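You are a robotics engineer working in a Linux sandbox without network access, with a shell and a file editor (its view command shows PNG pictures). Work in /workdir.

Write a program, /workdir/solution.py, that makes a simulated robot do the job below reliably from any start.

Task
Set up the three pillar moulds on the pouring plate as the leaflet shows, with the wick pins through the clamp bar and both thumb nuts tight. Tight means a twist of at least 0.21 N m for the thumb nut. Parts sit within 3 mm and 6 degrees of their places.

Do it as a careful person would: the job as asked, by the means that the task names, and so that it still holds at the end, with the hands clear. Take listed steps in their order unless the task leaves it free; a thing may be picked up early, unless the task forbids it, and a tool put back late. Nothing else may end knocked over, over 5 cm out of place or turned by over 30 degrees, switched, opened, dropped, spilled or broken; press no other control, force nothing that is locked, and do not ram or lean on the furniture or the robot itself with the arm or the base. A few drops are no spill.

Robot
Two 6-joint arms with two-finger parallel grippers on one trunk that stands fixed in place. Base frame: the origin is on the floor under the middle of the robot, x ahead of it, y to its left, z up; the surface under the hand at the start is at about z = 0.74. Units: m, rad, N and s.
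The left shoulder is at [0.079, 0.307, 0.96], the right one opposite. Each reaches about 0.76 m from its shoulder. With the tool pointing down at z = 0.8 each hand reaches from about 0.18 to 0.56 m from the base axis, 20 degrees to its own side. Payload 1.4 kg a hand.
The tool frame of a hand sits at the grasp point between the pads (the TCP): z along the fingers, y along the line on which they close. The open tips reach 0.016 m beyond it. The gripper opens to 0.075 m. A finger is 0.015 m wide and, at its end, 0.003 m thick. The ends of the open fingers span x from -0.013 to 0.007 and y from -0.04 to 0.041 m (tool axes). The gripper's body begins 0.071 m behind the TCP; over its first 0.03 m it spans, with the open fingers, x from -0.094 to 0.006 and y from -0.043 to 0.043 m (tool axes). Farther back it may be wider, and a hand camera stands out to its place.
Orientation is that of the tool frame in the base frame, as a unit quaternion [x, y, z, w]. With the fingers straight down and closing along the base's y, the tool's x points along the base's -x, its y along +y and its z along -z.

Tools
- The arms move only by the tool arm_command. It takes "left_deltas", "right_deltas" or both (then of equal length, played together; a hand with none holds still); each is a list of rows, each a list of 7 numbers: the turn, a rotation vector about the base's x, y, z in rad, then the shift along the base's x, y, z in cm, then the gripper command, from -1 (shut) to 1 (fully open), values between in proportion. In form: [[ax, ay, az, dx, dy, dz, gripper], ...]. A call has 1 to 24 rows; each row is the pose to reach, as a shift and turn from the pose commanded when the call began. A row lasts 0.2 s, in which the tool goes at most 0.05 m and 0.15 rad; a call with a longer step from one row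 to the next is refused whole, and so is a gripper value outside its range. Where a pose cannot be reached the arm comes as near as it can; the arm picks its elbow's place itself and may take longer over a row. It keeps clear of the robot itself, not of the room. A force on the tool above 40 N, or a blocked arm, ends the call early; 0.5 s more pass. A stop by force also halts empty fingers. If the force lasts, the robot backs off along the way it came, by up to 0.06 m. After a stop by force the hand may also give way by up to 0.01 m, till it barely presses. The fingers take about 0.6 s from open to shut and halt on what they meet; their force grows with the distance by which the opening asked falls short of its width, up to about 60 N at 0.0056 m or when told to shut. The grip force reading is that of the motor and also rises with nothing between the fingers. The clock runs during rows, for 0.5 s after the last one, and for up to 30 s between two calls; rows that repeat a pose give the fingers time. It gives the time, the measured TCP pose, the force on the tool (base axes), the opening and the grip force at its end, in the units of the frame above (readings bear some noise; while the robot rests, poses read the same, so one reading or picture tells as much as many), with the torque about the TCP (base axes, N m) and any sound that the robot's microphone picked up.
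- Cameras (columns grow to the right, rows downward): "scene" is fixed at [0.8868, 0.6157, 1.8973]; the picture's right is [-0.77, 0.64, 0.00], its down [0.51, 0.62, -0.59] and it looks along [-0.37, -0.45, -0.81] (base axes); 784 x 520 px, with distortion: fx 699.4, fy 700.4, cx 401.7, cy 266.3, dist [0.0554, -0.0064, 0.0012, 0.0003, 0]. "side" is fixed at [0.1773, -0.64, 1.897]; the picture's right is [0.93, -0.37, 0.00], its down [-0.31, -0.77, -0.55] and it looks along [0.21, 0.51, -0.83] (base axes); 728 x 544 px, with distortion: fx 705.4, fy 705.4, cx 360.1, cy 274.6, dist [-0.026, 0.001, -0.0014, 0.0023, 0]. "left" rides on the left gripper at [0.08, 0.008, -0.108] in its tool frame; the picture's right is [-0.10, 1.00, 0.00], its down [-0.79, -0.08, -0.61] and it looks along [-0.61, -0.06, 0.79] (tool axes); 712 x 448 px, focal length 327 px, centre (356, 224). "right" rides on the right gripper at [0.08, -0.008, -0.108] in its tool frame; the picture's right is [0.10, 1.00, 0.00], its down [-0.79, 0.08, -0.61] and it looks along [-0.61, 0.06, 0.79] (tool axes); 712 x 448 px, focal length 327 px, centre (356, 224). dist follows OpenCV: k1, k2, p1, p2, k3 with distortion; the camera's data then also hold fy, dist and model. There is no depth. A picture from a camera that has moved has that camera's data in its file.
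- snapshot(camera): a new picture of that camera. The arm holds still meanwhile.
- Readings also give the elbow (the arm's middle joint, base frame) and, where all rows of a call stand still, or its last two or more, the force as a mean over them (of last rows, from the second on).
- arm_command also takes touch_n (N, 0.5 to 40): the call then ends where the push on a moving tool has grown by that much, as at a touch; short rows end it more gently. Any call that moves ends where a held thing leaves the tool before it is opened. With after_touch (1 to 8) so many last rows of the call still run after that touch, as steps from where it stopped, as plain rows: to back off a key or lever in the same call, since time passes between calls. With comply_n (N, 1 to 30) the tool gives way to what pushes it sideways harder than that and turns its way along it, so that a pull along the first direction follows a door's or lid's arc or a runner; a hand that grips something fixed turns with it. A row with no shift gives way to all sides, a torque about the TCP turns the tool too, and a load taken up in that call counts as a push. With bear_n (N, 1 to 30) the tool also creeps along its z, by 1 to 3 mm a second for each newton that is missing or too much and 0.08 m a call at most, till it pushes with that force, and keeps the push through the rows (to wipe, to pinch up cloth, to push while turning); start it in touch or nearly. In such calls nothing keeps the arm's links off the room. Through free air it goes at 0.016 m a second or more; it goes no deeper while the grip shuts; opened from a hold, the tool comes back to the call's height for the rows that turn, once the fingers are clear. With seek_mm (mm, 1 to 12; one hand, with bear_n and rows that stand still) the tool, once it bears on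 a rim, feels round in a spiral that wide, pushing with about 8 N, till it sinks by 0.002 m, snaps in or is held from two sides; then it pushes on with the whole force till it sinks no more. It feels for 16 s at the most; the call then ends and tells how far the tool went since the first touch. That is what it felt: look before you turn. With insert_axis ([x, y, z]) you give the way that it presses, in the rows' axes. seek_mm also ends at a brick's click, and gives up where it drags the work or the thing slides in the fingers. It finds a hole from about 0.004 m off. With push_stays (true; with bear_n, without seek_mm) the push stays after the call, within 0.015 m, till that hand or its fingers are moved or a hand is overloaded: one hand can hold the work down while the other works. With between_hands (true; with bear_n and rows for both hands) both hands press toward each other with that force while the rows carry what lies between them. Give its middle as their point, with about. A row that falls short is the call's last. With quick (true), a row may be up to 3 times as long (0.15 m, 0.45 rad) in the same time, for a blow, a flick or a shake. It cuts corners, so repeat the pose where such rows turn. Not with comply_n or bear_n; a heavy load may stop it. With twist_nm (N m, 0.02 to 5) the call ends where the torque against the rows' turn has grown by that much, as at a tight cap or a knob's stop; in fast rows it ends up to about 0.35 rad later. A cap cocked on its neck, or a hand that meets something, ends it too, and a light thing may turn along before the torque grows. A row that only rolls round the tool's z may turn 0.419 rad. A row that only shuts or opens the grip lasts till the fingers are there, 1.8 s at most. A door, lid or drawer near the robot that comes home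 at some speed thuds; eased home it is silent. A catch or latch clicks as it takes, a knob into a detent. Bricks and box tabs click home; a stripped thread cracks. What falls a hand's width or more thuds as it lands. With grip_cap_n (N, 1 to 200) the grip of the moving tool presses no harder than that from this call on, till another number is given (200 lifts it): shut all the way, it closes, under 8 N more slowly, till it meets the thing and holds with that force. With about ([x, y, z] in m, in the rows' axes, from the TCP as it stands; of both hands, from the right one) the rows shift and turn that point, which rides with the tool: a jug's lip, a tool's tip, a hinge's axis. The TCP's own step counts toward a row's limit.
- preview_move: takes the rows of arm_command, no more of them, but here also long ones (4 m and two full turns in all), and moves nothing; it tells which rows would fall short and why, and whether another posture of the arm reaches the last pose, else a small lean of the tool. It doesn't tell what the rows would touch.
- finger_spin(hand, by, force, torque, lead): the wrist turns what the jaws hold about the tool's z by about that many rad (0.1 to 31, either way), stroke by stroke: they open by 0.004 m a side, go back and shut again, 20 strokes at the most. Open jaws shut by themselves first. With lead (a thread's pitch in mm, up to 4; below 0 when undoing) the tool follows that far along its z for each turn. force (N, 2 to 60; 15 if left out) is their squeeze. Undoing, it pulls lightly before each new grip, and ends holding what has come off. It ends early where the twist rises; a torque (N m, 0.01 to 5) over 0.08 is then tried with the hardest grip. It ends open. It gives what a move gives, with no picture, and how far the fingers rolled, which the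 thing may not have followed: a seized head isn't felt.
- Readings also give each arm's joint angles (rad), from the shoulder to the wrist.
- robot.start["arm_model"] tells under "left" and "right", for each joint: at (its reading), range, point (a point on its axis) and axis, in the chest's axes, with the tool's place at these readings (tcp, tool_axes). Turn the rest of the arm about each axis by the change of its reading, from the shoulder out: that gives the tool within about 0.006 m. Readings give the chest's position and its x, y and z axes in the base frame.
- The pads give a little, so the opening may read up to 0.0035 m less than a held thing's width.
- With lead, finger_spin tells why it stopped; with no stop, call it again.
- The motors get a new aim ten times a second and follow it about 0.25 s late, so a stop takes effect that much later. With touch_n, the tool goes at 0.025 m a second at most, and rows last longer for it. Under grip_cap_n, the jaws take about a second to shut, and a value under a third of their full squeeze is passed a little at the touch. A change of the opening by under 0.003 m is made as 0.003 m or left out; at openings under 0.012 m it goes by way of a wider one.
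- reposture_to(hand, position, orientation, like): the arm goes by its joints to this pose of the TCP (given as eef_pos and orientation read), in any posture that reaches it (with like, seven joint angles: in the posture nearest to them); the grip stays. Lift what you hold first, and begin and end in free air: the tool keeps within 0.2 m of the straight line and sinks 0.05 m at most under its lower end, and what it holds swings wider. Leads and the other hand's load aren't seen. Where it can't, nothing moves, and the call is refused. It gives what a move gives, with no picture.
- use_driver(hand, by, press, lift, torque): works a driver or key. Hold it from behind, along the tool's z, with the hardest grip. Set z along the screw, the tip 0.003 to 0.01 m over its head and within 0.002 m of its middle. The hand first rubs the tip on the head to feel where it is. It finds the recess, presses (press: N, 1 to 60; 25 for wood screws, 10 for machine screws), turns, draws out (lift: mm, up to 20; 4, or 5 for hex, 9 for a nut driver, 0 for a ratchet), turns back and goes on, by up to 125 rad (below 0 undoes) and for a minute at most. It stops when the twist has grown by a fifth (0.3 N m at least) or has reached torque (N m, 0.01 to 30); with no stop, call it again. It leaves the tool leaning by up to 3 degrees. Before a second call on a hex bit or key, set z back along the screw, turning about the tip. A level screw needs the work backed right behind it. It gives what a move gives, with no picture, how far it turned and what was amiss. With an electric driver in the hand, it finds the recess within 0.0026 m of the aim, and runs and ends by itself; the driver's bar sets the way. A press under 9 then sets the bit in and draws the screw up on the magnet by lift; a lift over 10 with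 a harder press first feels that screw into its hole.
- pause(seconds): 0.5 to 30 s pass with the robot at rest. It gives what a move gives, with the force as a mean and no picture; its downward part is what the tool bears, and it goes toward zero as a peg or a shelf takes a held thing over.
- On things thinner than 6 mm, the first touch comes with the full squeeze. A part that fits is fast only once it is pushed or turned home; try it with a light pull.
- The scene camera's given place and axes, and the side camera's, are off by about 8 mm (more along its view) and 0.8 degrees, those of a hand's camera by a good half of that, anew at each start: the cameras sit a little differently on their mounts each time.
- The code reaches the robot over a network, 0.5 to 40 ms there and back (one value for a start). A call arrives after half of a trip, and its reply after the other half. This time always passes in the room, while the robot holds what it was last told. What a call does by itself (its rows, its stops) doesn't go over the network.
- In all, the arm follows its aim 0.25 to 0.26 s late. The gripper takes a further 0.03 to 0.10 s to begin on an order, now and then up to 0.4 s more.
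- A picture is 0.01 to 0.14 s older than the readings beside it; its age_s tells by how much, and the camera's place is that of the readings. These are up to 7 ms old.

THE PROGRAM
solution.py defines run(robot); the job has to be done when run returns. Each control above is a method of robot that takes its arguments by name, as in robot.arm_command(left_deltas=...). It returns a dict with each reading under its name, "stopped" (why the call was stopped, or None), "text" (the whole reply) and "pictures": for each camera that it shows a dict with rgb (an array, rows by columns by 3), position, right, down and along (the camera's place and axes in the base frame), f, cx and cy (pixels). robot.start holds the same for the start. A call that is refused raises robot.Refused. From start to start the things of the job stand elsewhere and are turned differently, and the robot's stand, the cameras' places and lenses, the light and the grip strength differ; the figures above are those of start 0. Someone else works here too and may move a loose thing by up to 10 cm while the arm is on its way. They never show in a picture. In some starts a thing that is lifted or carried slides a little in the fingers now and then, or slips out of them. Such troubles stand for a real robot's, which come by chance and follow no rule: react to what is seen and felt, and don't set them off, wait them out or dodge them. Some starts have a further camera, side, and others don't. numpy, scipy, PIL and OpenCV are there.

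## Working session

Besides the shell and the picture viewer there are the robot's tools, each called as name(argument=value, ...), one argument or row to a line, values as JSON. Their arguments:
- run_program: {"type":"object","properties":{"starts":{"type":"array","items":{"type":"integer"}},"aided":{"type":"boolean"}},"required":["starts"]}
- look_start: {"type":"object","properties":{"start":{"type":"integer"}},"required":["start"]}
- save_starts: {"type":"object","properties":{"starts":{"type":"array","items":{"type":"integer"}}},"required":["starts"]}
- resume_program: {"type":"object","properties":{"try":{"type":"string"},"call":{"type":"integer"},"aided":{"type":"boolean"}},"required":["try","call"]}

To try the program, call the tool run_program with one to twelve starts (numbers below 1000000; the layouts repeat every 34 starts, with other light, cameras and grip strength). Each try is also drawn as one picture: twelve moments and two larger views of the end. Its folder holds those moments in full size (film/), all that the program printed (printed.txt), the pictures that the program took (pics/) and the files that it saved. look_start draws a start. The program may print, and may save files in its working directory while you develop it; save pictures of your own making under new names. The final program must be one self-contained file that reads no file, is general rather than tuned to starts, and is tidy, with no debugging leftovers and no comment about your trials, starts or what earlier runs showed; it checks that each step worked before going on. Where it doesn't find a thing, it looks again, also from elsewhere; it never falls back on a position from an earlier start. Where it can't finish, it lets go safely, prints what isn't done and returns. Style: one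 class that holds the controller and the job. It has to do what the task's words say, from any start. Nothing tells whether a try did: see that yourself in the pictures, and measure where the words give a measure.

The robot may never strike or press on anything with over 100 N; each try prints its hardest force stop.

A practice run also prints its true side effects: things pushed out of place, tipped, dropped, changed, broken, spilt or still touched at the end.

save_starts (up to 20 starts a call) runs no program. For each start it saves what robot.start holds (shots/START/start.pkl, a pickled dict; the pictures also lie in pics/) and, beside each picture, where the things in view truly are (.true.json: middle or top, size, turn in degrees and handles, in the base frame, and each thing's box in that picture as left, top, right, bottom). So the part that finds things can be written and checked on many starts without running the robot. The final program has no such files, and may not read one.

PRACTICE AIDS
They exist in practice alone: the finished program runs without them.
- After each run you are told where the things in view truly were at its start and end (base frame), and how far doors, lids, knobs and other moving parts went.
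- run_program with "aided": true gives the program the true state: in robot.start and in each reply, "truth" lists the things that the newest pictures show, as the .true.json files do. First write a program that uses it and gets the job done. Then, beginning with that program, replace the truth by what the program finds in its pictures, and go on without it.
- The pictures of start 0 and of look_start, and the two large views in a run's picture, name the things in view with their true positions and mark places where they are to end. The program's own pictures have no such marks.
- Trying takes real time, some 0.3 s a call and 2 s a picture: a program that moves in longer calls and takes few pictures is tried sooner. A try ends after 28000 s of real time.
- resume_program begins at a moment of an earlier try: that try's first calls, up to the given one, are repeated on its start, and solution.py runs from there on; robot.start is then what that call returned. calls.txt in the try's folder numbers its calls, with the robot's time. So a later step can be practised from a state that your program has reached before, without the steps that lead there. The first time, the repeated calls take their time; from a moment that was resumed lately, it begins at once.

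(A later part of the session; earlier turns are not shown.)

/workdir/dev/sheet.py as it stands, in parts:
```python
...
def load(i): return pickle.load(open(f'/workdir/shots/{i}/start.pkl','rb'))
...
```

```bash
cd /workdir; cat > dev/tab.py <<'EOF'
import json, numpy as np, glob
def truth(i):
    out={}
    for f in glob.glob(f'/workdir/shots/{i}/pics/*.true.json'):
        for t in json.load(open(f))['things']:
            out[(t['name'],tuple(t['centre']))]=t
    return list(out.values())
if __name__=='__main__':
  for i in range(34):
    T=truth(i)
    b=[t for t in T if t['name']=='pouring plate'][0]
    a=np.radians(b['yaw']); R=np.array([[np.cos(a),np.sin(a)],[-np.sin(a),np.cos(a)]])
    s=f"{i:2d} P {b['centre']} {b['yaw']} | "
    for t in sorted(T,key=lambda t:(t['name'],t['centre'][0])):
        if t is b: continue
        p=R@(np.array(t['centre'][:2])-b['centre'][:2])
        nm=''.join(w[:2] for w in t['name'].split())
        s+=f"{nm}({p[0]*1000:.0f},{p[1]*1000:.0f},{t['yaw']-b['yaw']:.0f}) "
    print(s)
EOF
python3 dev/tab.py
```

```text
 0 P [0.514, 0.046, 0.822] -89.0 | clba(-21,-143,-9) hemotu(230,-159,0) hese(-229,-60,0) nyco(320,-160,0) nyco(320,-95,0) pimowobo(1,-60,0) romotu(231,41,0) rose(-229,-160,0) sqmotu(231,-59,0) sqse(-229,40,0) thnu(321,-25,0) thnu(321,45,0) wipi(-319,-160,0) wipi(-319,-60,0) wipi(-319,40,0) 
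 1 P [0.558, 0.18, 0.822] -90.0 | clba(-0,-150,0) hemotu(230,-160,0) hese(-230,-60,0) nyco(320,-160,0) nyco(320,-95,0) pimowobo(-0,-60,0) romotu(230,40,0) rose(-230,-160,0) sqmotu(230,-60,0) sqse(-230,40,0) thnu(320,-25,0) thnu(320,45,0) wipi(-320,-160,0) wipi(-320,-60,0) wipi(-320,40,0) 
 2 P [0.509, 0.18, 0.822] -89.0 | clba(-38,-137,173) hemotu(229,-161,0) hese(-230,-58,0) nyco(319,-162,0) nyco(319,-97,0) pimowobo(-0,-60,0) romotu(231,39,0) rose(-231,-158,0) sqmotu(230,-61,0) sqse(-229,42,0) thnu(320,-27,0) thnu(321,43,0) wipi(-321,-157,0) wipi(-320,-57,0) wipi(-319,43,0) 
 3 P [0.417, 0.254, 0.822] -92.0 | clba(0,-150,0) hemotu(231,-160,0) hese(-229,-61,0) nyco(321,-160,0) nyco(321,-95,0) pimowobo(0,-60,0) romotu(231,40,0) rose(-230,-161,0) sqmotu(230,-60,0) sqse(-230,39,0) thnu(320,-25,0) thnu(321,45,0) wipi(-320,-161,0) wipi(-319,-61,0) wipi(-320,39,0) 
 4 P [0.504, 0.202, 0.822] -90.0 | clba(-0,-150,0) hemotu(230,-159,0) hese(-230,-61,0) nyco(320,-159,0) nyco(320,-94,0) pimowobo(-0,-60,0) romotu(230,41,0) rose(-230,-161,0) sqmotu(230,-59,0) sqse(-230,39,0) thnu(320,-24,0) thnu(320,46,0) wipi(-320,-161,0) wipi(-320,-61,0) wipi(-320,39,0) 
 5 P [0.56, 0.183, 0.822] -91.0 | clba(1,-150,0) hemotu(231,-159,0) hese(-229,-61,0) nyco(321,-159,0) nyco(321,-94,0) pimowobo(1,-60,0) romotu(230,41,0) rose(-229,-161,0) sqmotu(231,-59,0) sqse(-230,39,0) thnu(320,-24,0) thnu(320,46,0) wipi(-319,-162,0) wipi(-319,-62,0) wipi(-320,38,0) 
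 6 P [0.551, 0.145, 0.822] -92.0 | clba(-1,-133,-11) hemotu(231,-159,0) hese(-230,-62,0) nyco(321,-159,0) nyco(320,-94,0) romotu(230,41,0) rose(-228,-162,0) sqmotu(230,-59,0) sqse(-230,38,0) thnu(320,-24,0) thnu(320,46,0) wipi(-319,-162,0) wipi(-319,-62,0) wipi(-321,38,0) 
 7 P [0.458, 0.067, 0.822] -91.0 | clba(1,-150,0) hemotu(231,-159,0) hese(-230,-61,0) lapa(-505,86,1) nyco(321,-158,0) nyco(320,-93,0) romotu(229,41,0) rose(-229,-161,0) sqmotu(230,-59,0) sqse(-231,39,0) thnu(319,-23,0) thnu(319,47,0) wipi(-319,-161,0) wipi(-320,-61,0) wipi(-321,39,0) 
 8 P [0.507, 0.189, 0.822] -91.0 | clba(-32,-156,-9) hemotu(230,-161,0) hese(-230,-60,0) nyco(320,-161,0) nyco(320,-96,0) pimowobo(0,-60,0) romotu(229,39,0) rose(-230,-160,0) sqmotu(230,-61,0) sqse(-230,40,0) thnu(320,-26,0) thnu(320,44,0) wipi(-320,-160,0) wipi(-320,-60,0) wipi(-320,40,0) 
 9 P [0.456, 0.097, 0.822] -88.0 | clba(-0,-150,0) hemotu(230,-161,0) hese(-230,-60,0) lapa(-519,115,-2) nyco(320,-161,0) nyco(320,-96,0) romotu(231,39,0) rose(-231,-160,0) sqmotu(230,-61,0) sqse(-230,40,0) thnu(320,-26,0) thnu(320,44,0) wipi(-321,-159,0) wipi(-320,-60,0) wipi(-320,40,0) 
10 P [0.557, 0.148, 0.822] -93.0 | clba(1,-150,0) hemotu(231,-159,0) hese(-229,-61,0) nyco(321,-158,0) nyco(320,-94,0) pimowobo(0,-60,0) romotu(230,41,0) rose(-229,-161,0) sqmotu(230,-59,0) sqse(-230,39,0) thnu(321,-24,0) thnu(320,46,0) wipi(-319,-162,0) wipi(-319,-62,0) wipi(-320,38,0) 
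11 P [0.413, 0.242, 0.822] -92.0 | clba(0,-150,0) hemotu(231,-160,0) hese(-230,-61,0) nyco(321,-160,0) nyco(321,-95,0) pimowobo(0,-60,0) romotu(230,40,0) rose(-230,-160,0) sqmotu(230,-60,0) sqse(-230,39,0) thnu(320,-25,0) thnu(321,45,0) wipi(-320,-160,0) wipi(-320,-61,0) wipi(-320,39,0) 
12 P [0.41, 0.125, 0.822] -91.0 | clba(28,-103,182) hemotu(230,-160,0) hese(-230,-59,0) lapa(-497,84,1) nyco(320,-159,0) nyco(321,-94,0) romotu(230,40,0) rose(-229,-159,0) sqmotu(230,-60,0) sqse(-230,41,0) thnu(320,-24,0) thnu(320,46,0) wipi(-319,-160,0) wipi(-320,-60,0) wipi(-320,40,0) 
13 P [0.408, 0.23, 0.822] -90.0 | clba(-0,-150,0) hemotu(230,-160,0) hese(-230,-60,0) nyco(320,-160,0) nyco(320,-95,0) pimowobo(-0,-60,0) romotu(230,40,0) rose(-230,-160,0) sqmotu(230,-60,0) sqse(-230,40,0) thnu(320,-25,0) thnu(320,45,0) wipi(-320,-160,0) wipi(-320,-60,0) wipi(-320,40,0) 
14 P [0.563, 0.041, 0.822] -91.0 | clba(-0,-150,0) hemotu(230,-161,0) hese(-230,-60,0) nyco(320,-160,0) nyco(320,-95,0) pimowobo(0,-60,0) romotu(229,39,0) rose(-230,-160,0) sqmotu(229,-61,0) sqse(-231,40,0) thnu(319,-25,0) thnu(319,45,0) wipi(-320,-161,0) wipi(-320,-61,0) wipi(-321,39,0) 
15 P [0.565, 0.198, 0.822] -93.0 | clba(1,-150,0) hemotu(231,-158,0) hese(-230,-62,0) nyco(321,-158,0) nyco(320,-93,0) pimowobo(0,-60,0) romotu(229,41,0) rose(-229,-162,0) sqmotu(230,-59,0) sqse(-230,38,0) thnu(320,-23,0) thnu(320,47,0) wipi(-319,-163,0) wipi(-320,-63,0) wipi(-320,37,0) 
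16 P [0.552, 0.281, 0.822] -89.0 | clba(-33,-121,5) hemotu(231,-158,0) hese(-229,-62,0) nyco(321,-157,0) nyco(321,-93,0) romotu(230,42,0) rose(-228,-162,0) sqmotu(231,-58,0) sqse(-230,38,0) thnu(321,-23,0) thnu(320,47,0) wipi(-318,-162,0) wipi(-319,-62,0) wipi(-320,38,0) 
17 P [0.553, 0.275, 0.822] -90.0 | clba(-4,-87,181) hemotu(232,-159,0) hese(-229,-62,0) nyco(322,-158,0) nyco(321,-93,0) pimowobo(1,-60,0) romotu(230,41,0) rose(-228,-162,0) sqmotu(231,-59,0) sqse(-230,38,0) thnu(321,-23,0) thnu(320,47,0) wipi(-318,-163,0) wipi(-319,-63,0) wipi(-320,37,0) 
18 P [0.51, 0.275, 0.822] -89.0 | clba(43,-146,149) hemotu(228,-162,0) hese(-230,-58,0) nyco(318,-163,0) nyco(319,-98,0) pimowobo(-0,-60,0) romotu(231,38,0) rose(-232,-158,0) sqmotu(230,-62,0) sqse(-229,42,0) thnu(320,-28,0) thnu(321,42,0) wipi(-322,-157,0) wipi(-320,-57,0) wipi(-319,43,0) 
19 P [0.5, 0.187, 0.822] -88.0 | clba(33,-130,-4) hemotu(230,-161,0) hese(-230,-60,0) nyco(320,-161,0) nyco(320,-96,0) pimowobo(-0,-60,0) romotu(230,39,0) rose(-231,-160,0) sqmotu(230,-61,0) sqse(-231,40,0) thnu(319,-26,0) thnu(320,44,0) wipi(-321,-160,0) wipi(-320,-60,0) wipi(-320,40,0) 
20 P [0.465, 0.139, 0.822] -92.0 | clba(0,-150,0) hemotu(230,-160,0) hese(-230,-61,0) lapa(-484,71,2) nyco(320,-160,0) nyco(321,-95,0) romotu(230,40,0) rose(-230,-161,0) sqmotu(230,-60,0) sqse(-231,39,0) thnu(320,-25,0) thnu(320,45,0) wipi(-320,-161,0) wipi(-320,-61,0) wipi(-321,39,0) 
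21 P [0.455, 0.129, 0.822] -89.0 | clba(0,-150,0) hemotu(230,-159,0) hese(-230,-60,0) lapa(-489,107,-1) nyco(320,-160,0) nyco(320,-95,0) romotu(230,41,0) rose(-230,-160,0) sqmotu(230,-59,0) sqse(-230,40,0) thnu(320,-25,0) thnu(320,45,0) wipi(-320,-159,0) wipi(-320,-59,0) wipi(-320,41,0) 
22 P [0.458, 0.139, 0.822] -90.0 | clba(-1,-150,0) hemotu(228,-162,0) hese(-231,-58,0) lapa(-481,95,0) nyco(318,-162,0) nyco(319,-97,0) romotu(230,38,0) rose(-232,-158,0) sqmotu(229,-62,0) sqse(-230,42,0) thnu(319,-27,0) thnu(320,43,0) wipi(-322,-157,0) wipi(-321,-57,0) wipi(-320,43,0) 
23 P [0.565, 0.295, 0.822] -92.0 | clba(30,-123,19) hemotu(232,-159,0) hese(-229,-62,0) nyco(322,-159,0) nyco(321,-94,0) pimowobo(1,-60,0) romotu(231,41,0) rose(-228,-162,0) sqmotu(231,-59,0) sqse(-229,38,0) thnu(321,-24,0) thnu(321,46,0) wipi(-319,-162,0) wipi(-319,-62,0) wipi(-320,38,0) 
24 P [0.515, 0.151, 0.822] -91.0 | clba(-1,-150,0) hemotu(229,-162,0) hese(-230,-58,0) lapa(-470,80,1) nyco(319,-162,0) nyco(320,-97,0) romotu(230,38,0) rose(-231,-158,0) sqmotu(230,-62,0) sqse(-230,42,0) thnu(320,-27,0) thnu(320,43,0) wipi(-321,-157,0) wipi(-320,-57,0) wipi(-320,43,0) 
25 P [0.414, 0.231, 0.822] -91.0 | clba(2,-150,0) hemotu(232,-158,0) hese(-229,-61,0) nyco(322,-157,0) nyco(321,-92,0) pimowobo(1,-60,0) romotu(230,42,0) rose(-228,-161,0) sqmotu(231,-58,0) sqse(-230,39,0) thnu(320,-22,0) thnu(320,48,0) wipi(-318,-162,0) wipi(-319,-62,0) wipi(-320,38,0) 
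26 P [0.511, 0.182, 0.822] -90.0 | clba(-48,-143,149) hemotu(230,-160,0) hese(-230,-60,0) nyco(320,-160,0) nyco(320,-95,0) pimowobo(-0,-60,0) romotu(230,40,0) rose(-230,-160,0) sqmotu(230,-60,0) sqse(-230,40,0) thnu(320,-25,0) thnu(320,45,0) wipi(-320,-160,0) wipi(-320,-60,0) wipi(-320,40,0) 
27 P [0.466, 0.055, 0.822] -91.0 | clba(2,-127,-15) hemotu(230,-160,0) hese(-230,-59,0) lapa(-516,78,1) nyco(320,-160,0) nyco(320,-95,0) romotu(230,40,0) rose(-230,-159,0) sqmotu(230,-60,0) sqse(-230,41,0) thnu(319,-25,0) thnu(320,45,0) wipi(-320,-159,0) wipi(-320,-59,0) wipi(-320,41,0) 
28 P [0.508, 0.08, 0.822] -90.0 | clba(-0,-150,0) hemotu(230,-160,0) hese(-230,-60,0) lapa(-490,95,0) nyco(320,-160,0) nyco(320,-95,0) romotu(230,40,0) rose(-230,-160,0) sqmotu(230,-60,0) sqse(-230,40,0) thnu(320,-25,0) thnu(320,45,0) wipi(-320,-160,0) wipi(-320,-60,0) wipi(-320,40,0) 
29 P [0.411, 0.192, 0.822] -91.0 | clba(-1,-150,0) hemotu(229,-161,0) hese(-231,-59,0) nyco(319,-161,0) nyco(320,-96,0) pimowobo(-1,-60,0) romotu(229,39,0) rose(-231,-159,0) sqmotu(229,-61,0) sqse(-230,41,0) thnu(320,-26,0) thnu(320,44,0) wipi(-321,-159,0) wipi(-321,-59,0) wipi(-320,41,0) 
30 P [0.413, 0.254, 0.822] -91.0 | clba(-1,-150,0) hemotu(229,-162,0) hese(-230,-59,0) nyco(319,-163,0) nyco(319,-98,0) pimowobo(-1,-60,0) romotu(230,38,0) rose(-231,-159,0) sqmotu(229,-62,0) sqse(-230,41,0) thnu(320,-28,0) thnu(320,42,0) wipi(-321,-158,0) wipi(-320,-58,0) wipi(-320,42,0) 
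31 P [0.458, 0.18, 0.822] -90.0 | clba(-0,-150,0) hemotu(230,-160,0) hese(-230,-60,0) nyco(320,-160,0) nyco(320,-95,0) pimowobo(-0,-60,0) romotu(230,40,0) rose(-230,-160,0) sqmotu(230,-60,0) sqse(-230,40,0) thnu(320,-25,0) thnu(320,45,0) wipi(-320,-160,0) wipi(-320,-60,0) wipi(-320,40,0) 
32 P [0.508, 0.28, 0.822] -90.0 | clba(-0,-150,0) hemotu(230,-160,0) hese(-230,-60,0) nyco(320,-160,0) nyco(320,-95,0) pimowobo(-0,-60,0) romotu(230,40,0) rose(-230,-160,0) sqmotu(230,-60,0) sqse(-230,40,0) thnu(320,-25,0) thnu(320,45,0) wipi(-320,-160,0) wipi(-320,-60,0) wipi(-320,40,0) 
33 P [0.464, 0.23, 0.822] -91.0 | clba(-0,-150,0) hemotu(230,-160,0) hese(-230,-59,0) nyco(320,-160,0) nyco(320,-95,0) pimowobo(0,-60,0) romotu(230,40,0) rose(-230,-159,0) sqmotu(230,-60,0) sqse(-230,41,0) thnu(320,-25,0) thnu(320,45,0) wipi(-320,-159,0) wipi(-320,-59,0) wipi(-320,41,0) 
```

View /workdir/v/sheet_scene_6.png

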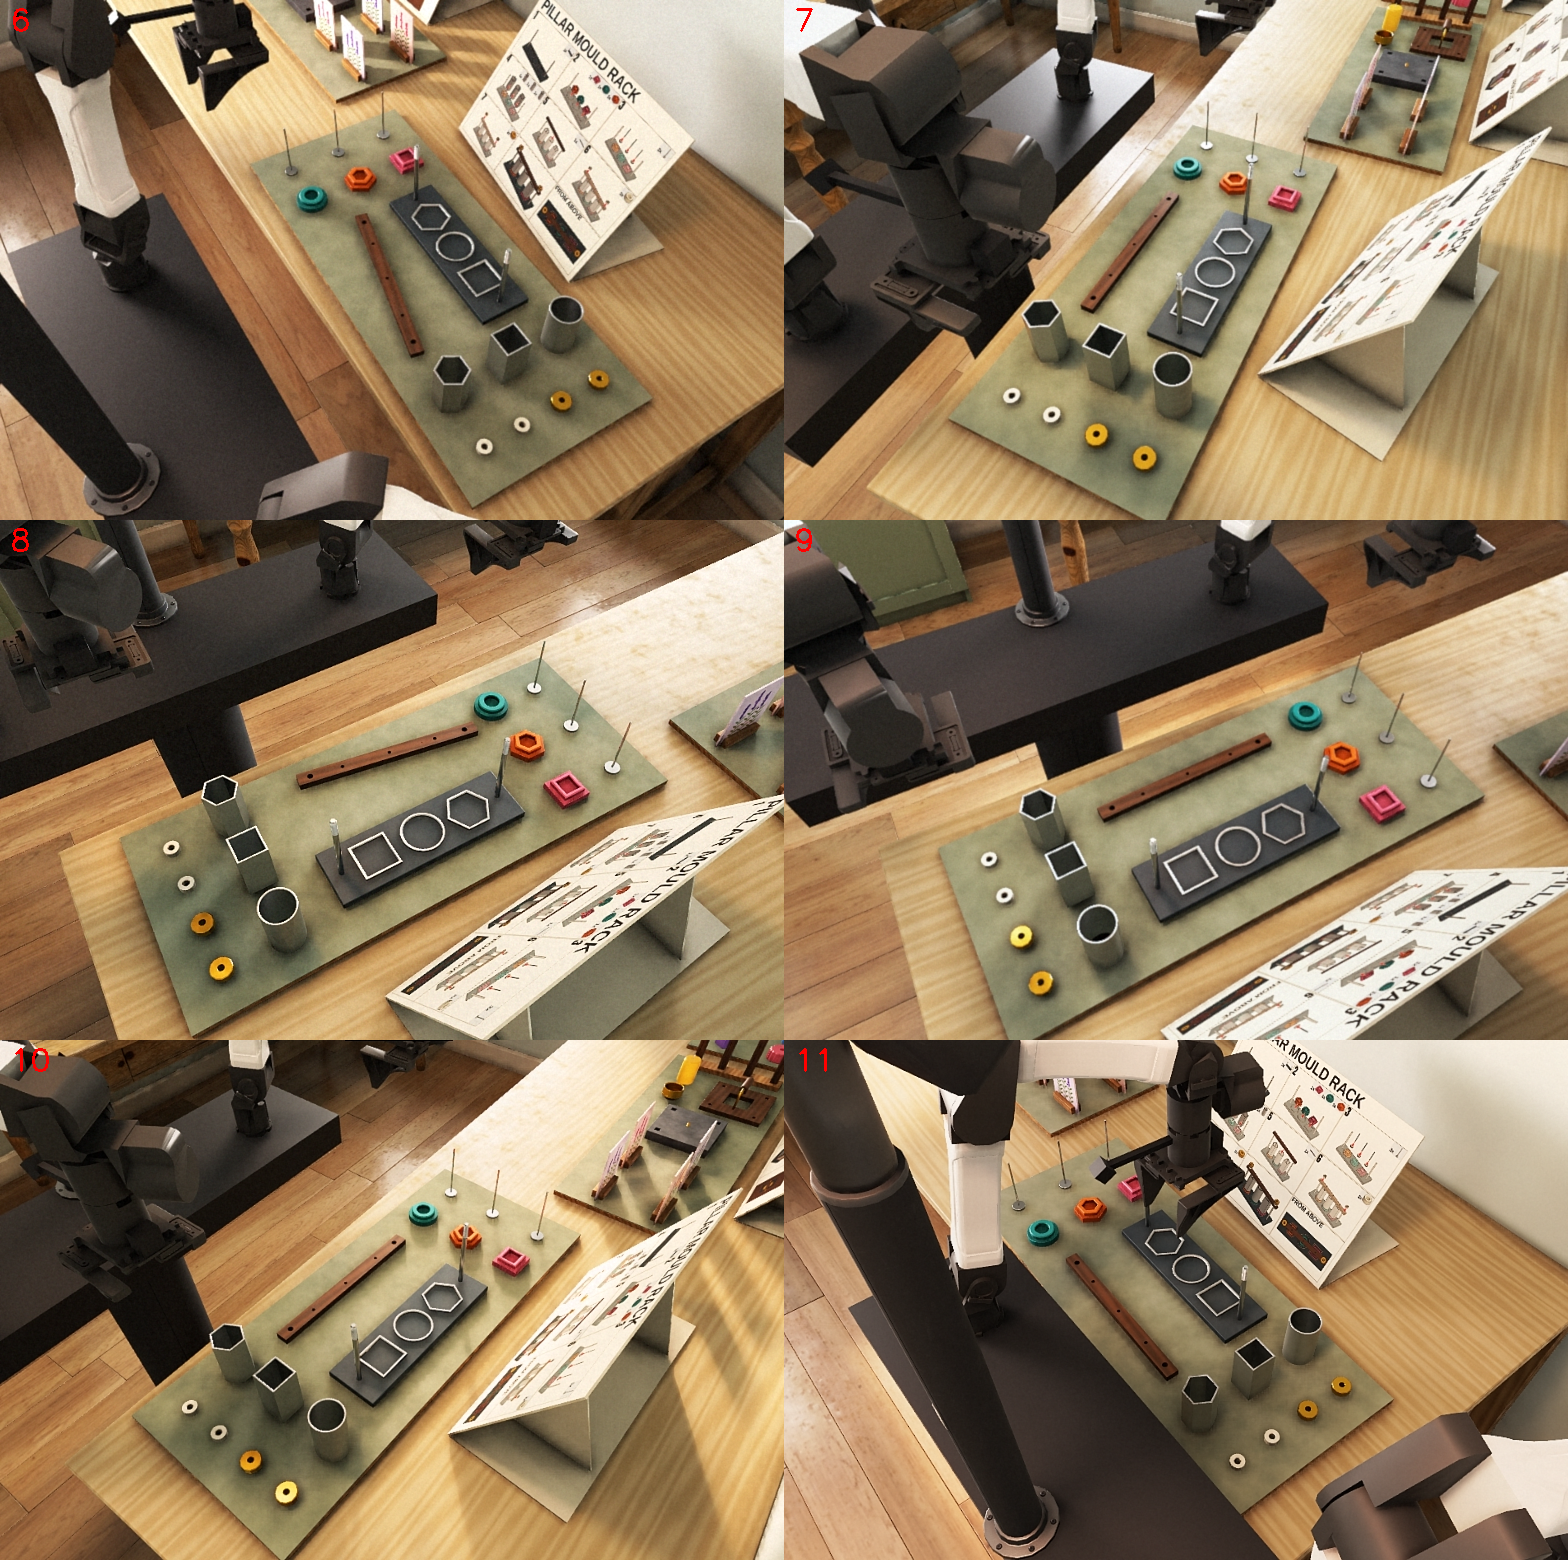

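```bash
cd /workdir; cat > dev/base.py <<'EOF'
import numpy as np, cv2, pickle, time
from scipy.spatial.transform import Rotation as Rot
DOWN=np.array([[-1.,0,0],[0,1,0],[0,0,-1]])
def rz(a): return Rot.from_rotvec([0,0,a]).as_matrix()
def ry(a): return Rot.from_rotvec([0,a,0]).as_matrix()
def rx(a): return Rot.from_rotvec([a,0,0]).as_matrix()
class B:
    def __init__(s, robot):
        s.r=robot; s.last=robot.start; s.log=[]
        s.p={h:np.array(s.last[h+'_eef_pos']) for h in ('left','right')}
        s.R={h:Rot.from_quat(s.last[h+'_orientation']).as_matrix() for h in ('left','right')}
        s.g={'left':1.,'right':1.}
    def meas(s,h):
        return np.array(s.last[h+'_eef_pos']), Rot.from_quat(s.last[h+'_orientation']).as_matrix()
    def move(s,h,p=None,R=None,g=None,step=0.03,rstep=0.12,hold=0,**kw):
        p=s.p[h] if p is None else np.array(p,float); R=s.R[h] if R is None else R
        g=s.g[h] if g is None else g
        while True:
            d=p-s.p[h]; w=Rot.from_matrix(R@s.R[h].T).as_rotvec()
            n=max(1,int(np.ceil(max(np.linalg.norm(d)/step,np.linalg.norm(w)/rstep))))
            m=min(n,24-hold)
            rows=[list(w*(i+1)/n)+list(100*d*(i+1)/n)+[g] for i in range(m)]
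            rows+= [rows[-1]]*hold
            s.last=s.r.arm_command(**{h+'_deltas':[[float(x) for x in r] for r in rows]},**kw)
            s.p[h]=s.p[h]+d*m/n; s.R[h]=Rot.from_rotvec(w*m/n).as_matrix()@s.R[h]; s.g[h]=g
            mp,mR=s.meas(h)
            s.log.append((h,s.p[h].copy(),s.R[h].copy(),s.last))
            print(h,'cmd',np.round(s.p[h],4),'err mm',np.round(1000*(mp-s.p[h]),1),'deg',np.round(np.degrees(Rot.from_matrix(mR@s.R[h].T).as_rotvec()),1),'F',s.last[h+'_ft_force'],s.last['stopped'],list(s.last.get('pictures',{})))
            if m==n or s.last['stopped']: return s.last
    def snap(s,c):
        r=s.r.snapshot(camera=c); s.log.append((c,None,None,r)); return r
    def dump(s):
        pickle.dump((s.r.start,s.log),open('log.pkl','wb'))
EOF
cat dev/base.py > solution.py; cat >> solution.py <<'EOF'
def run(robot):
    b=B(robot)
    print([t for t in robot.start.get('truth',[])][:3])
    r=b.move('right',[0.45,-0.05,1.0],DOWN)
    print(r['text']); print(r.keys())
    r=b.snap('right'); print(r['text']); print(r.keys())
    for p,a in (([0.55,0.0,1.05],-0.6),([0.60,0.0,1.08],-0.9),([0.62,0.05,1.02],-1.0),([0.62,-0.05,1.02],-1.0),([0.62,0.12,1.02],-1.0)):
        b.move('right',p,ry(a*0.6)@DOWN)
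        b.snap('right')
    b.snap('scene');b.snap('side')
    b.dump()
EOF
```

```text
(no output)
```

run_program(
  starts=[0],
  aided=true,
)

```text
start 0: the program ran to its end; ended at 8 s after 14 calls; force stops 0; side effects: none; picture: runs/004_start0/film.png
truly, at the start (base frame, m): pouring plate middle [0.514, 0.046, 0.822], turned -89.0 degrees; hexagon seal middle [0.45, 0.274, 0.761], turned -89.0 degrees; wick pin middle [0.548, 0.366, 0.805], turned -89.0 degrees; hexagon mould tube middle [0.359, -0.187, 0.793], turned -89.0 degrees; round seal middle [0.35, 0.272, 0.761], turned -89.0 degrees; wick pin middle [0.448, 0.364, 0.805], turned -89.0 degrees; round mould tube middle [0.559, -0.184, 0.793], turned -89.0 degrees; square seal middle [0.55, 0.276, 0.761], turned -89.0 degrees; wick pin middle [0.348, 0.362, 0.805], turned -89.0 degrees; square mould tube middle [0.459, -0.186, 0.793], turned -89.0 degrees; clamp bar middle [0.371, 0.065, 0.757], turned -98.0 degrees; nylon collar middle [0.36, -0.277, 0.755], turned -89.0 degrees; nylon collar middle [0.425, -0.276, 0.755], turned -89.0 degrees; thumb nut middle [0.495, -0.275, 0.758], turned -89.0 degrees; thumb nut middle [0.565, -0.274, 0.758], turned -89.0 degrees; pillar mould work board middle [0.454, 0.044, 0.745], turned -89.0 degrees
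truly, at the end (base frame, m): pouring plate middle [0.514, 0.046, 0.822], turned -89.0 degrees; hexagon seal middle [0.45, 0.274, 0.761], turned -89.0 degrees; wick pin middle [0.548, 0.366, 0.805], turned -89.0 degrees; hexagon mould tube middle [0.359, -0.187, 0.793], turned -89.0 degrees; round seal middle [0.35, 0.272, 0.761], turned -89.0 degrees; wick pin middle [0.448, 0.364, 0.805], turned -89.0 degrees; round mould tube middle [0.559, -0.184, 0.793], turned -89.0 degrees; square seal middle [0.55, 0.276, 0.761], turned -89.0 degrees; wick pin middle [0.348, 0.362, 0.805], turned -89.0 degrees; square mould tube middle [0.459, -0.186, 0.793], turned -89.0 degrees; clamp bar middle [0.371, 0.065, 0.757], turned -98.0 degrees; nylon collar middle [0.36, -0.277, 0.755], turned -89.0 degrees; nylon collar middle [0.425, -0.276, 0.755], turned -89.0 degrees; thumb nut middle [0.495, -0.275, 0.758], turned -89.0 degrees; thumb nut middle [0.565, -0.274, 0.758], turned -89.0 degrees; pillar mould work board middle [0.454, 0.044, 0.745], turned -89.0 degrees
ze': [0.3, 0.09, 0.143], 'yaw': -89.0, 'tilt': 0, 'foot_top_z': [0.751, 0.893]}, {'name': 'hexagon seal', 'centre': [0.45, 0.274, 0.761], 'size': [0.06, 0.052, 0.02], 'yaw': -89.0, 'tilt': 0, 'foot_top_z': [0.751, 0.771]}, {'name': 'wick pin', 'centre': [0.548, 0.366, 0.805], 'size': [0.024, 0.024, 0.108], 'yaw': -89.0, 'tilt': 0, 'foot_top_z': [0.751, 0.859]}]
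right cmd [ 0.45 -0.05  1.  ] err mm [-40.9 -89.2 -13.6] deg [ 0.8 -0.7  0. ] F [-2.7, -1.4, -1.1] None []
time_s: 1.4
left_eef_pos: [0.2965, 0.4081, 0.9695]
left_orientation: [-0.001, 1.0, 0.008, -0.002]
left_ft_force: [0.2, -0.3, 0.3]
left_wrist_torque: [0.0, 0.04, 0.0]
left_width: 0.075
left_finger_force: 0.0
left_joint angles: [-0.36, 0.106, 0.0, 1.756, 1.278, 1.587, -0.358]
left_elbow: [0.1051, 0.3169, 1.222]
right_eef_pos: [0.4091, -0.1392, 0.9864]
right_orientation: [0.0, 1.0, 0.007, 0.006]
right_ft_force: [-2.7, -1.4, -1.1]
right_wrist_torque: [0.03, -0.02, 0.0]
right_width: 0.075
right_finger_force: 0.1
right_joint angles: [0.386, 0.623, 0.0, 0.977, 1.525, 1.562, 0.384]
right_elbow: [0.221, -0.235, 1.1742]
right hand out of reach, approached as far as the arm can: row 4 (row 4: joint 4 at its end (1 is at the shoulder); short by 0.011 m and 0.0 rad)
right joints allow a turn about the tool's z of: [1.571, -2.443]
chest position: [0.0, -0.0001, 0.96]
chest axes: [[1.0, 0.0, 0.0], [0.0, 1.0, 0.0], [0.0, 0.0, 1.0]]
dict_keys(['stopped', 'text', 'time_s', 'left_eef_pos', 'left_orientation', 'left_ft_force', 'left_wrist_torque', 'left_width', 'left_finger_force', 'left_joint angles', 'left_elbow', 'right_eef_pos', 'right_orientation', 'right_ft_force', 'right_wrist_torque', 'right_width', 'right_finger_force', 'right_joint angles', 'right_elbow', 'right hand out of reach, approached as far as the arm can', "right joints allow a turn about the tool's z of", 'chest position', 'chest axes', 'truth', 'pictures'])
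taken
dict_keys(['stopped', 'text', 'taken', 'truth', 'pictures'])
right cmd [0.55 0.   1.05] err mm [-108.2 -124.5  -50.3] deg [ 1.2 12.5 -0. ] F [3.0, 1.0, 2.1] None []
right cmd [0.6  0.   1.08] err mm [-137.9 -124.7  -67. ] deg [ 1.1 17.7  0.3] F [-0.9, 0.1, 0.2] None []
right cmd [0.62 0.05 1.02] err mm [-139.3 -126.9  -66.3] deg [ 0.9 18.6  0.5] F [-0.6, -0.8, -0.2] None []
right cmd [ 0.62 -0.05  1.02] err mm [-140.4 -126.   -70.5] deg [ 0.3 19.2  0.1] F [3.3, 1.5, 0.7] None []
right cmd [0.62 0.12 1.02] err mm [-128.9 -139.6  -59.3] deg [ 3.  15.   1.1] F [-2.0, -1.1, -1.2] None []
```

```bash
cd /workdir; ls runs/004_start0 runs/004_start0/*/; cat runs/004_start0/calls.txt; cat > dev/kin.py <<'EOF'
import numpy as np, pickle
from scipy.spatial.transform import Rotation as Rot
np.set_printoptions(precision=4,suppress=True,linewidth=200)
class Arm:
    def __init__(s,m,chest):
        k=[0,1,3,4,5,6]
        s.at=np.array(m['at'])[k]; s.rng=np.array(m['range'])[k]; s.pt=np.array(m['point'])[k]+chest; s.ax=np.array(m['axis'])[k]
        s.ax/=np.linalg.norm(s.ax,axis=1)[:,None]
        s.tcp=np.array(m['tcp'])+chest; s.R0=np.array(m['tool_axes']).T
        u,_,v=np.linalg.svd(s.R0); s.R0=u@v
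    def fk(s,q,full=False):
        R=np.eye(3); t=np.zeros(3); P=[];A=[]
        for i in range(6):
            P.append(R@s.pt[i]+t); A.append(R@s.ax[i])
            Ri=Rot.from_rotvec(s.ax[i]*(q[i]-s.at[i])).as_matrix()
            t=t+R@(s.pt[i]-Ri@s.pt[i]); R=R@Ri
        p=R@s.tcp+t; Rt=R@s.R0
        if full: return p,Rt,np.array(P),np.array(A)
        return p,Rt
    def ik(s,p,R,q0=None,margin=0.0,it=40):
        q=(s.at if q0 is None else q0).copy()
        for _ in range(it):
            pp,RR,P,A=s.fk(q,True)
            e=np.r_[p-pp,0.2*Rot.from_matrix(R@RR.T).as_rotvec()]
            if np.linalg.norm(e)<1e-5: break
            J=np.vstack([np.cross(A,pp-P).T,0.2*A.T])
            dq=np.linalg.solve(J.T@J+1e-5*np.eye(6),J.T@e)
            dq*=min(1,0.4/np.abs(dq).max())
            q=np.clip(q+dq,s.rng[:,0]+margin,s.rng[:,1]-margin)
        return q,np.linalg.norm(e)
def arms(start):
    return {h:Arm(start['arm_model'][h],np.array(start['chest position'])) for h in ('left','right')}
if __name__=='__main__':
    st=pickle.load(open('/workdir/shots/0/start.pkl','rb'))
    A=arms(st)
    for h in A:
        p,R,P,Ax=A[h].fk(np.array([0,0,np.pi/2,0,np.pi/2,0]),True)
        print(h,p,'\n',R,'\n',P,'\n',Ax)
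    s0,log=pickle.load(open('/workdir/runs/004_start0/log.pkl','rb'))
    for h,p,R,r in log:
        if p is None: continue
        q=np.array(r[h+'_joint angles'])[[0,1,3,4,5,6]]
        pp,RR=A[h].fk(q)
        print(q,pp-r[h+'_eef_pos'],Rot.from_matrix(RR@Rot.from_quat(r[h+'_orientation']).as_matrix().T).as_rotvec())
EOF
python3 dev/kin.py
```

```text
runs/004_start0:
calls.txt
film
film.png
log.pkl
pics
printed.txt
solution.py

runs/004_start0/film/:
00_0s.png
01_0s.png
02_6s.png
03_6s.png
04_6s.png
05_6s.png
06_8s.png
07_8s.png
08_8s.png
09_8s.png
10_8s.png
11_8s.png

runs/004_start0/pics/:
000_left.json
000_left.png
000_right.json
000_right.png
000_scene.json
000_scene.png
000_side.json
000_side.png
002_right.json
002_right.png
004_right.json
004_right.png
006_right.json
006_right.png
008_right.json
008_right.png
011_right.json
011_right.png
013_right.json
013_right.png
014_scene.json
014_scene.png
015_side.json
015_side.png
1 1.4 s arm_command
2 1.4 s snapshot
3 2.4 s arm_command
4 2.4 s snapshot
5 3.3 s arm_command
6 3.3 s snapshot
7 4.5 s arm_command
8 4.5 s snapshot
9 5.8 s arm_command
10 5.8 s snapshot
11 7.6 s arm_command
12 7.6 s snapshot
13 7.6 s snapshot
14 7.7 s snapshot
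left [0.5654 0.3    1.24  ] 
 [[-0.0001  0.      1.    ]
 [-0.0001  1.     -0.    ]
 [-1.     -0.0001 -0.0001]] 
 [[0.06   0.2999 0.9191]
 [0.08   0.2999 0.96  ]
 [0.08   0.2998 1.224 ]
 [0.325  0.2999 1.284 ]
 [0.399  0.2999 1.3235]
 [0.4343 0.2999 1.284 ]] 
 [[ 0.  0. -1.]
 [ 0.  1.  0.]
 [ 0.  1.  0.]
 [ 0.  1. -0.]
 [-0.  0.  1.]
 [-1.  0.  0.]]
right [ 0.5653 -0.3001  1.2399] 
 [[ 0.0001  0.0001  1.    ]
 [-0.0001  1.     -0.0001]
 [-1.     -0.0001  0.0001]] 
 [[ 0.06   -0.3001  0.9191]
 [ 0.08   -0.3001  0.96  ]
 [ 0.0799 -0.3001  1.224 ]
 [ 0.325  -0.3001  1.284 ]
 [ 0.399  -0.3002  1.3234]
 [ 0.4343 -0.3001  1.284 ]] 
 [[ 0.      0.      1.    ]
 [ 0.0001  1.      0.    ]
 [ 0.0001  1.     -0.    ]
 [ 0.0001  1.     -0.    ]
 [ 0.0001 -0.     -1.    ]
 [ 1.     -0.0001  0.0001]]
[0.386 0.623 0.977 1.525 1.562 0.384] [-0.0002  0.0003  0.0001] [ 0.0003 -0.0002  0.0021]
[0.405 0.689 0.799 1.517 1.609 0.405] [-0.0003 -0.0001  0.0001] [-0.0014  0.0015  0.0013]
[0.4   0.716 0.698 1.508 1.641 0.391] [ 0.      0.0001 -0.0004] [-0.0002  0.001   0.0012]
[0.485 0.784 0.826 1.278 1.681 0.466] [-0.0001 -0.      0.    ] [ 0.0003 -0.0005  0.0009]
[0.286 0.585 1.175 1.126 1.641 0.278] [ 0.0001 -0.0003 -0.0001] [-0.0019 -0.0001 -0.0013]
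[0.576 1.023 0.361 1.442 1.707 0.553] [ 0.0002 -0.     -0.0002] [-0.0017 -0.0008 -0.0011]
```

View /workdir/runs/004_start0/film.png

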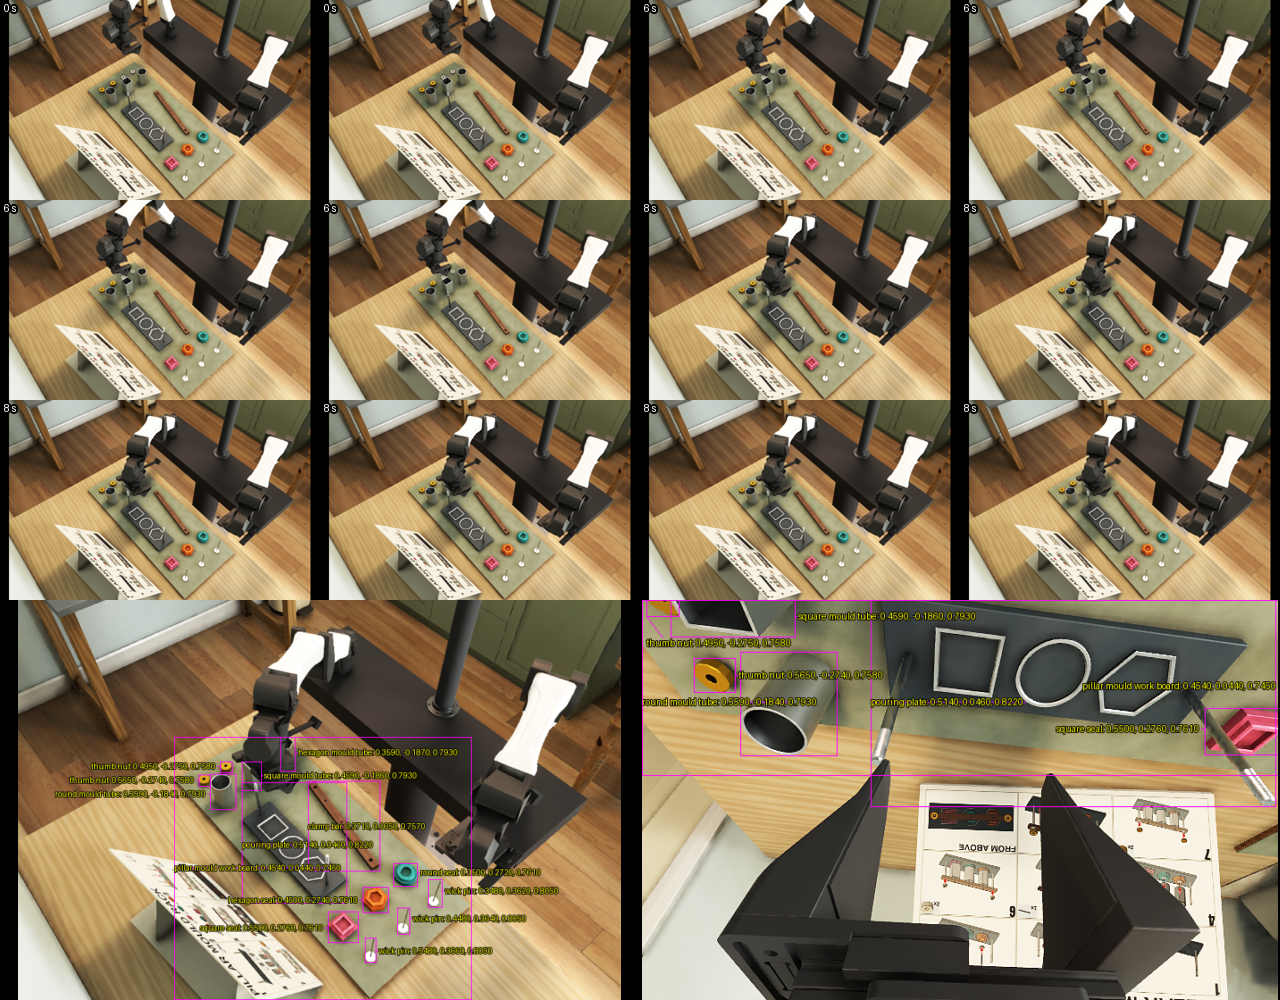

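```bash
cd /workdir; cat > dev/ws.py <<'EOF'
import sys; sys.path.insert(0,'/workdir/dev')
from kin import *
from base import *
st=pickle.load(open('/workdir/shots/0/start.pkl','rb'))
A=arms(st); a=A['left']
print('max radial reach from arm base axis (0.06,0.3) by z and pitch-out tilt')
for z in (0.76,0.80,0.84,0.88,0.92,0.96,1.0,1.05):
    row=[]
    for tilt in (0,10,20,30,40,50,60,75,90):
        R=ry(-np.radians(tilt))@DOWN
        ok=[];q=None
        for r in np.arange(0.1,0.8,0.01):
            q,e=a.ik(np.array([0.06+r,0.3,z]),R,q,margin=0.03,it=15)
            if e<5e-4: ok.append(r)
        row.append(f"{tilt}:{min(ok):.2f}-{max(ok):.2f}" if ok else f"{tilt}:none")
    print(z,' '.join(row))
EOF
python3 dev/ws.py
```

```text
max radial reach from arm base axis (0.06,0.3) by z and pitch-out tilt
0.76 0:0.10-0.49 10:0.10-0.53 20:0.15-0.57 30:0.19-0.61 40:0.24-0.65 50:0.27-0.69 60:none 75:0.47-0.74 90:none
0.8 0:0.10-0.48 10:0.10-0.52 20:0.11-0.57 30:0.17-0.61 40:0.22-0.65 50:0.27-0.69 60:0.30-0.72 75:0.43-0.75 90:none
0.84 0:0.10-0.47 10:0.10-0.52 20:0.10-0.56 30:0.10-0.60 40:0.12-0.64 50:0.24-0.68 60:0.30-0.72 75:0.37-0.75 90:0.55-0.77
0.88 0:0.10-0.46 10:0.10-0.50 20:0.10-0.55 30:0.10-0.59 40:0.11-0.64 50:0.15-0.68 60:0.26-0.71 75:0.33-0.75 90:0.51-0.77
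0.92 0:0.10-0.43 10:0.10-0.49 20:0.10-0.53 30:0.10-0.58 40:0.10-0.62 50:0.13-0.67 60:0.20-0.70 75:0.31-0.75 90:0.44-0.77
0.96 0:0.10-0.40 10:0.10-0.46 20:0.10-0.51 30:0.10-0.56 40:0.10-0.61 50:0.10-0.65 60:0.16-0.69 75:0.24-0.74 90:0.35-0.77
1.0 0:0.11-0.34 10:0.10-0.43 20:0.10-0.49 30:0.10-0.54 40:0.10-0.59 50:0.10-0.63 60:0.12-0.68 75:0.28-0.73 90:0.30-0.77
1.05 0:none 10:0.17-0.34 20:0.12-0.44 30:0.10-0.50 40:0.10-0.56 50:0.10-0.61 60:0.10-0.65 75:0.16-0.71 90:0.29-0.75
```

```bash
cd /workdir; cat > dev/tri.py <<'EOF'
import numpy as np, cv2, pickle
def ray(p,uv):
    K=np.array([[p['f'],0,p['cx']],[0,p.get('fy',p['f']),p['cy']],[0,0,1]])
    x=cv2.undistortPoints(np.array([[uv]],float),K,np.array(p.get('dist',np.zeros(5)),float))[0,0]
    d=x[0]*np.array(p['right'])+x[1]*np.array(p['down'])+np.array(p['along'])
    return np.array(p['position']),d/np.linalg.norm(d)
def tri(rays):
    A=np.zeros((3,3));b=np.zeros(3)
    for o,d in rays:
        M=np.eye(3)-np.outer(d,d);A+=M;b+=M@o
    return np.linalg.solve(A,b)
if __name__=='__main__':
    s=pickle.load(open('/workdir/shots/0/start.pkl','rb'))['pictures']
    print(tri([ray(s['scene'],(118,323)),ray(s['side'],(609,174))]))
    for c,uv in (('side',(515,293)),('side',(400,150)),('scene',(397,498)),('scene',(222,343))):
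        o,d=ray(s[c],uv); print(o+d*(0.745-o[2])/d[2])
EOF
python3 dev/tri.py
```

```text
[ 0.86032831 -0.06515396  1.01244449]
[ 0.7248122  -0.08211869  0.745     ]
[0.67067817 0.34409234 0.745     ]
[0.65607306 0.32352677 0.745     ]
[ 0.72690148 -0.10995789  0.745     ]
```

```bash
cd /workdir; sed -n '/^class Arm/,/^def arms/p' dev/kin.py | head -n -1 > dev/armcls.txt; cat dev/base.py dev/armcls.txt > solution.py; cat >> solution.py <<'EOF'
def run(robot):
    b=B(robot)
    A={h:Arm(robot.start['arm_model'][h],np.array(robot.start['chest position'])) for h in ('left','right')}
    def go(h,p,tilt,yaw):
        R=rz(np.radians(yaw))@ry(-np.radians(tilt))@DOWN
        q,e=A[h].ik(np.array(p),R)
        if e>1e-3: print('unreachable',p,tilt,yaw); return
        b.move(h,p,R,hold=2); b.snap(h)
    go('left',[0.45,0.35,1.0],40,0)
    for p,t,y in (([0.60,0.22,0.96],35,-8),([0.64,0.22,0.97],50,-8),([0.68,0.22,1.03],60,-8),([0.68,0.12,1.03],65,-15),([0.65,0.10,0.97],55,-15),([0.60,0.08,0.96],42,-15),([0.70,0.2,0.96],65,-8),([0.70,0.2,1.06],75,-8)):
        go('left',p,t,y)
    go('left',[0.45,0.35,1.0],40,0)
    b.dump()
EOF
```

```text
(no output)
```

run_program(
  starts=[0],
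  aided=true,
)

```text
start 0: the program ran to its end; ended at 19 s after 20 calls; force stops 0; side effects: none; picture: runs/005_start0/film.png
truly, at the start (base frame, m): pouring plate middle [0.514, 0.046, 0.822], turned -89.0 degrees; hexagon seal middle [0.45, 0.274, 0.761], turned -89.0 degrees; wick pin middle [0.548, 0.366, 0.805], turned -89.0 degrees; hexagon mould tube middle [0.359, -0.187, 0.793], turned -89.0 degrees; round seal middle [0.35, 0.272, 0.761], turned -89.0 degrees; wick pin middle [0.448, 0.364, 0.805], turned -89.0 degrees; round mould tube middle [0.559, -0.184, 0.793], turned -89.0 degrees; square seal middle [0.55, 0.276, 0.761], turned -89.0 degrees; wick pin middle [0.348, 0.362, 0.805], turned -89.0 degrees; square mould tube middle [0.459, -0.186, 0.793], turned -89.0 degrees; clamp bar middle [0.371, 0.065, 0.757], turned -98.0 degrees; nylon collar middle [0.36, -0.277, 0.755], turned -89.0 degrees; nylon collar middle [0.425, -0.276, 0.755], turned -89.0 degrees; thumb nut middle [0.495, -0.275, 0.758], turned -89.0 degrees; thumb nut middle [0.565, -0.274, 0.758], turned -89.0 degrees; pillar mould work board middle [0.454, 0.044, 0.745], turned -89.0 degrees
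truly, at the end (base frame, m): pouring plate middle [0.514, 0.046, 0.822], turned -89.0 degrees; hexagon seal middle [0.45, 0.274, 0.761], turned -89.0 degrees; wick pin middle [0.548, 0.366, 0.805], turned -89.0 degrees; hexagon mould tube middle [0.359, -0.187, 0.793], turned -89.0 degrees; round seal middle [0.35, 0.272, 0.761], turned -89.0 degrees; wick pin middle [0.448, 0.364, 0.805], turned -89.0 degrees; round mould tube middle [0.559, -0.184, 0.793], turned -89.0 degrees; square seal middle [0.55, 0.276, 0.761], turned -89.0 degrees; wick pin middle [0.348, 0.362, 0.805], turned -89.0 degrees; square mould tube middle [0.459, -0.186, 0.793], turned -89.0 degrees; clamp bar middle [0.371, 0.065, 0.757], turned -98.0 degrees; nylon collar middle [0.36, -0.277, 0.755], turned -89.0 degrees; nylon collar middle [0.425, -0.276, 0.755], turned -89.0 degrees; thumb nut middle [0.495, -0.275, 0.758], turned -89.0 degrees; thumb nut middle [0.565, -0.274, 0.758], turned -89.0 degrees; lavender pane middle [0.603, 0.57, 0.807], turned -90.0 degrees
left cmd [0.45 0.35 1.  ] err mm [-0.1  2.2 -1.4] deg [0.2 0.4 0.2] F [0.4, 0.7, -0.2] None []
left cmd [0.6  0.22 0.96] err mm [-0.4  3.   1.7] deg [ 0.1 -0.4 -0.3] F [-0.9, 0.1, -0.6] None []
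left cmd [0.64 0.22 0.97] err mm [-0.1 -0.6 -5.3] deg [ 0.2  0.7 -0.2] F [0.9, -0.4, 0.3] None []
left cmd [0.68 0.22 1.03] err mm [-0.4 -1.4 -0.6] deg [ 0.1 -0.2  0.1] F [-0.9, -0.3, -0.6] None []
left cmd [0.68 0.12 1.03] err mm [-2.4  0.9  2.4] deg [ 0.   0.4 -0.1] F [-0.2, 0.1, -0.7] None []
left cmd [0.65 0.1  0.97] err mm [0.7 1.9 8.1] deg [-0.2 -0.9 -0.1] F [-1.0, -0.2, 0.3] None []
left cmd [0.6  0.08 0.96] err mm [0.8 1.  3. ] deg [-0.1 -0.1 -0.1] F [-4.2, 1.4, -1.2] None []
left cmd [0.7  0.2  0.96] err mm [-2.3 -1.   7.7] deg [-0.  -0.5  0.3] F [-0.6, 1.0, -1.0] None []
left cmd [0.7  0.2  1.06] err mm [ 0.8 -2.  -6. ] deg [ 0.1  0.6 -0. ] F [-0.3, 0.3, -0.8] None []
left cmd [0.45 0.35 1.  ] err mm [ 0.  -0.2 -1.5] deg [-0.  -0.1  0.4] F [1.1, 0.1, 1.2] None []
```

```bash
cd /workdir; cat > dev/mont.py <<'EOF'
import sys, cv2, numpy as np, glob
# usage: mont.py out cols [rot] files...
def mont(files,out,cols=2,rot=False,scale=1.0,crop=None):
    ims=[]
    for f in files:
        im=cv2.imread(f) if isinstance(f,str) else f
        if crop: im=im[crop[1]:crop[3],crop[0]:crop[2]]
        if rot: im=im[::-1,::-1]
        im=cv2.resize(im,None,fx=scale,fy=scale,interpolation=cv2.INTER_CUBIC if scale>1 else cv2.INTER_AREA)
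        if isinstance(f,str): cv2.putText(im,f.split('/')[-1][:-4],(5,15),0,0.5,(0,0,255),1)
        ims.append(im)
    H=max(i.shape[0] for i in ims);W=max(i.shape[1] for i in ims)
    rows=(len(ims)+cols-1)//cols
    S=np.zeros((H*rows,W*cols,3),np.uint8)
    for k,im in enumerate(ims): S[k//cols*H:k//cols*H+im.shape[0],k%cols*W:k%cols*W+im.shape[1]]=im
    cv2.imwrite(out,S)
if __name__=='__main__':
    import argparse
    a=argparse.ArgumentParser();a.add_argument('files',nargs='+');a.add_argument('-o',default='/workdir/v/m.png');a.add_argument('-c',type=int,default=2);a.add_argument('-r',action='store_true');a.add_argument('-s',type=float,default=1);a.add_argument('--crop',type=int,nargs=4)
    a=a.parse_args(); mont(a.files,a.o,a.c,a.r,a.s,a.crop)
EOF
ls runs/005_start0/pics/*left.png; python3 dev/mont.py -r $(ls runs/005_start0/pics/*left.png | sed -n 3,10p)
```

```text
runs/005_start0/pics/000_left.png
runs/005_start0/pics/002_left.png
runs/005_start0/pics/004_left.png
runs/005_start0/pics/007_left.png
runs/005_start0/pics/009_left.png
runs/005_start0/pics/011_left.png
runs/005_start0/pics/013_left.png
runs/005_start0/pics/016_left.png
runs/005_start0/pics/018_left.png
runs/005_start0/pics/020_left.png
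runs/005_start0/pics/023_left.png
```

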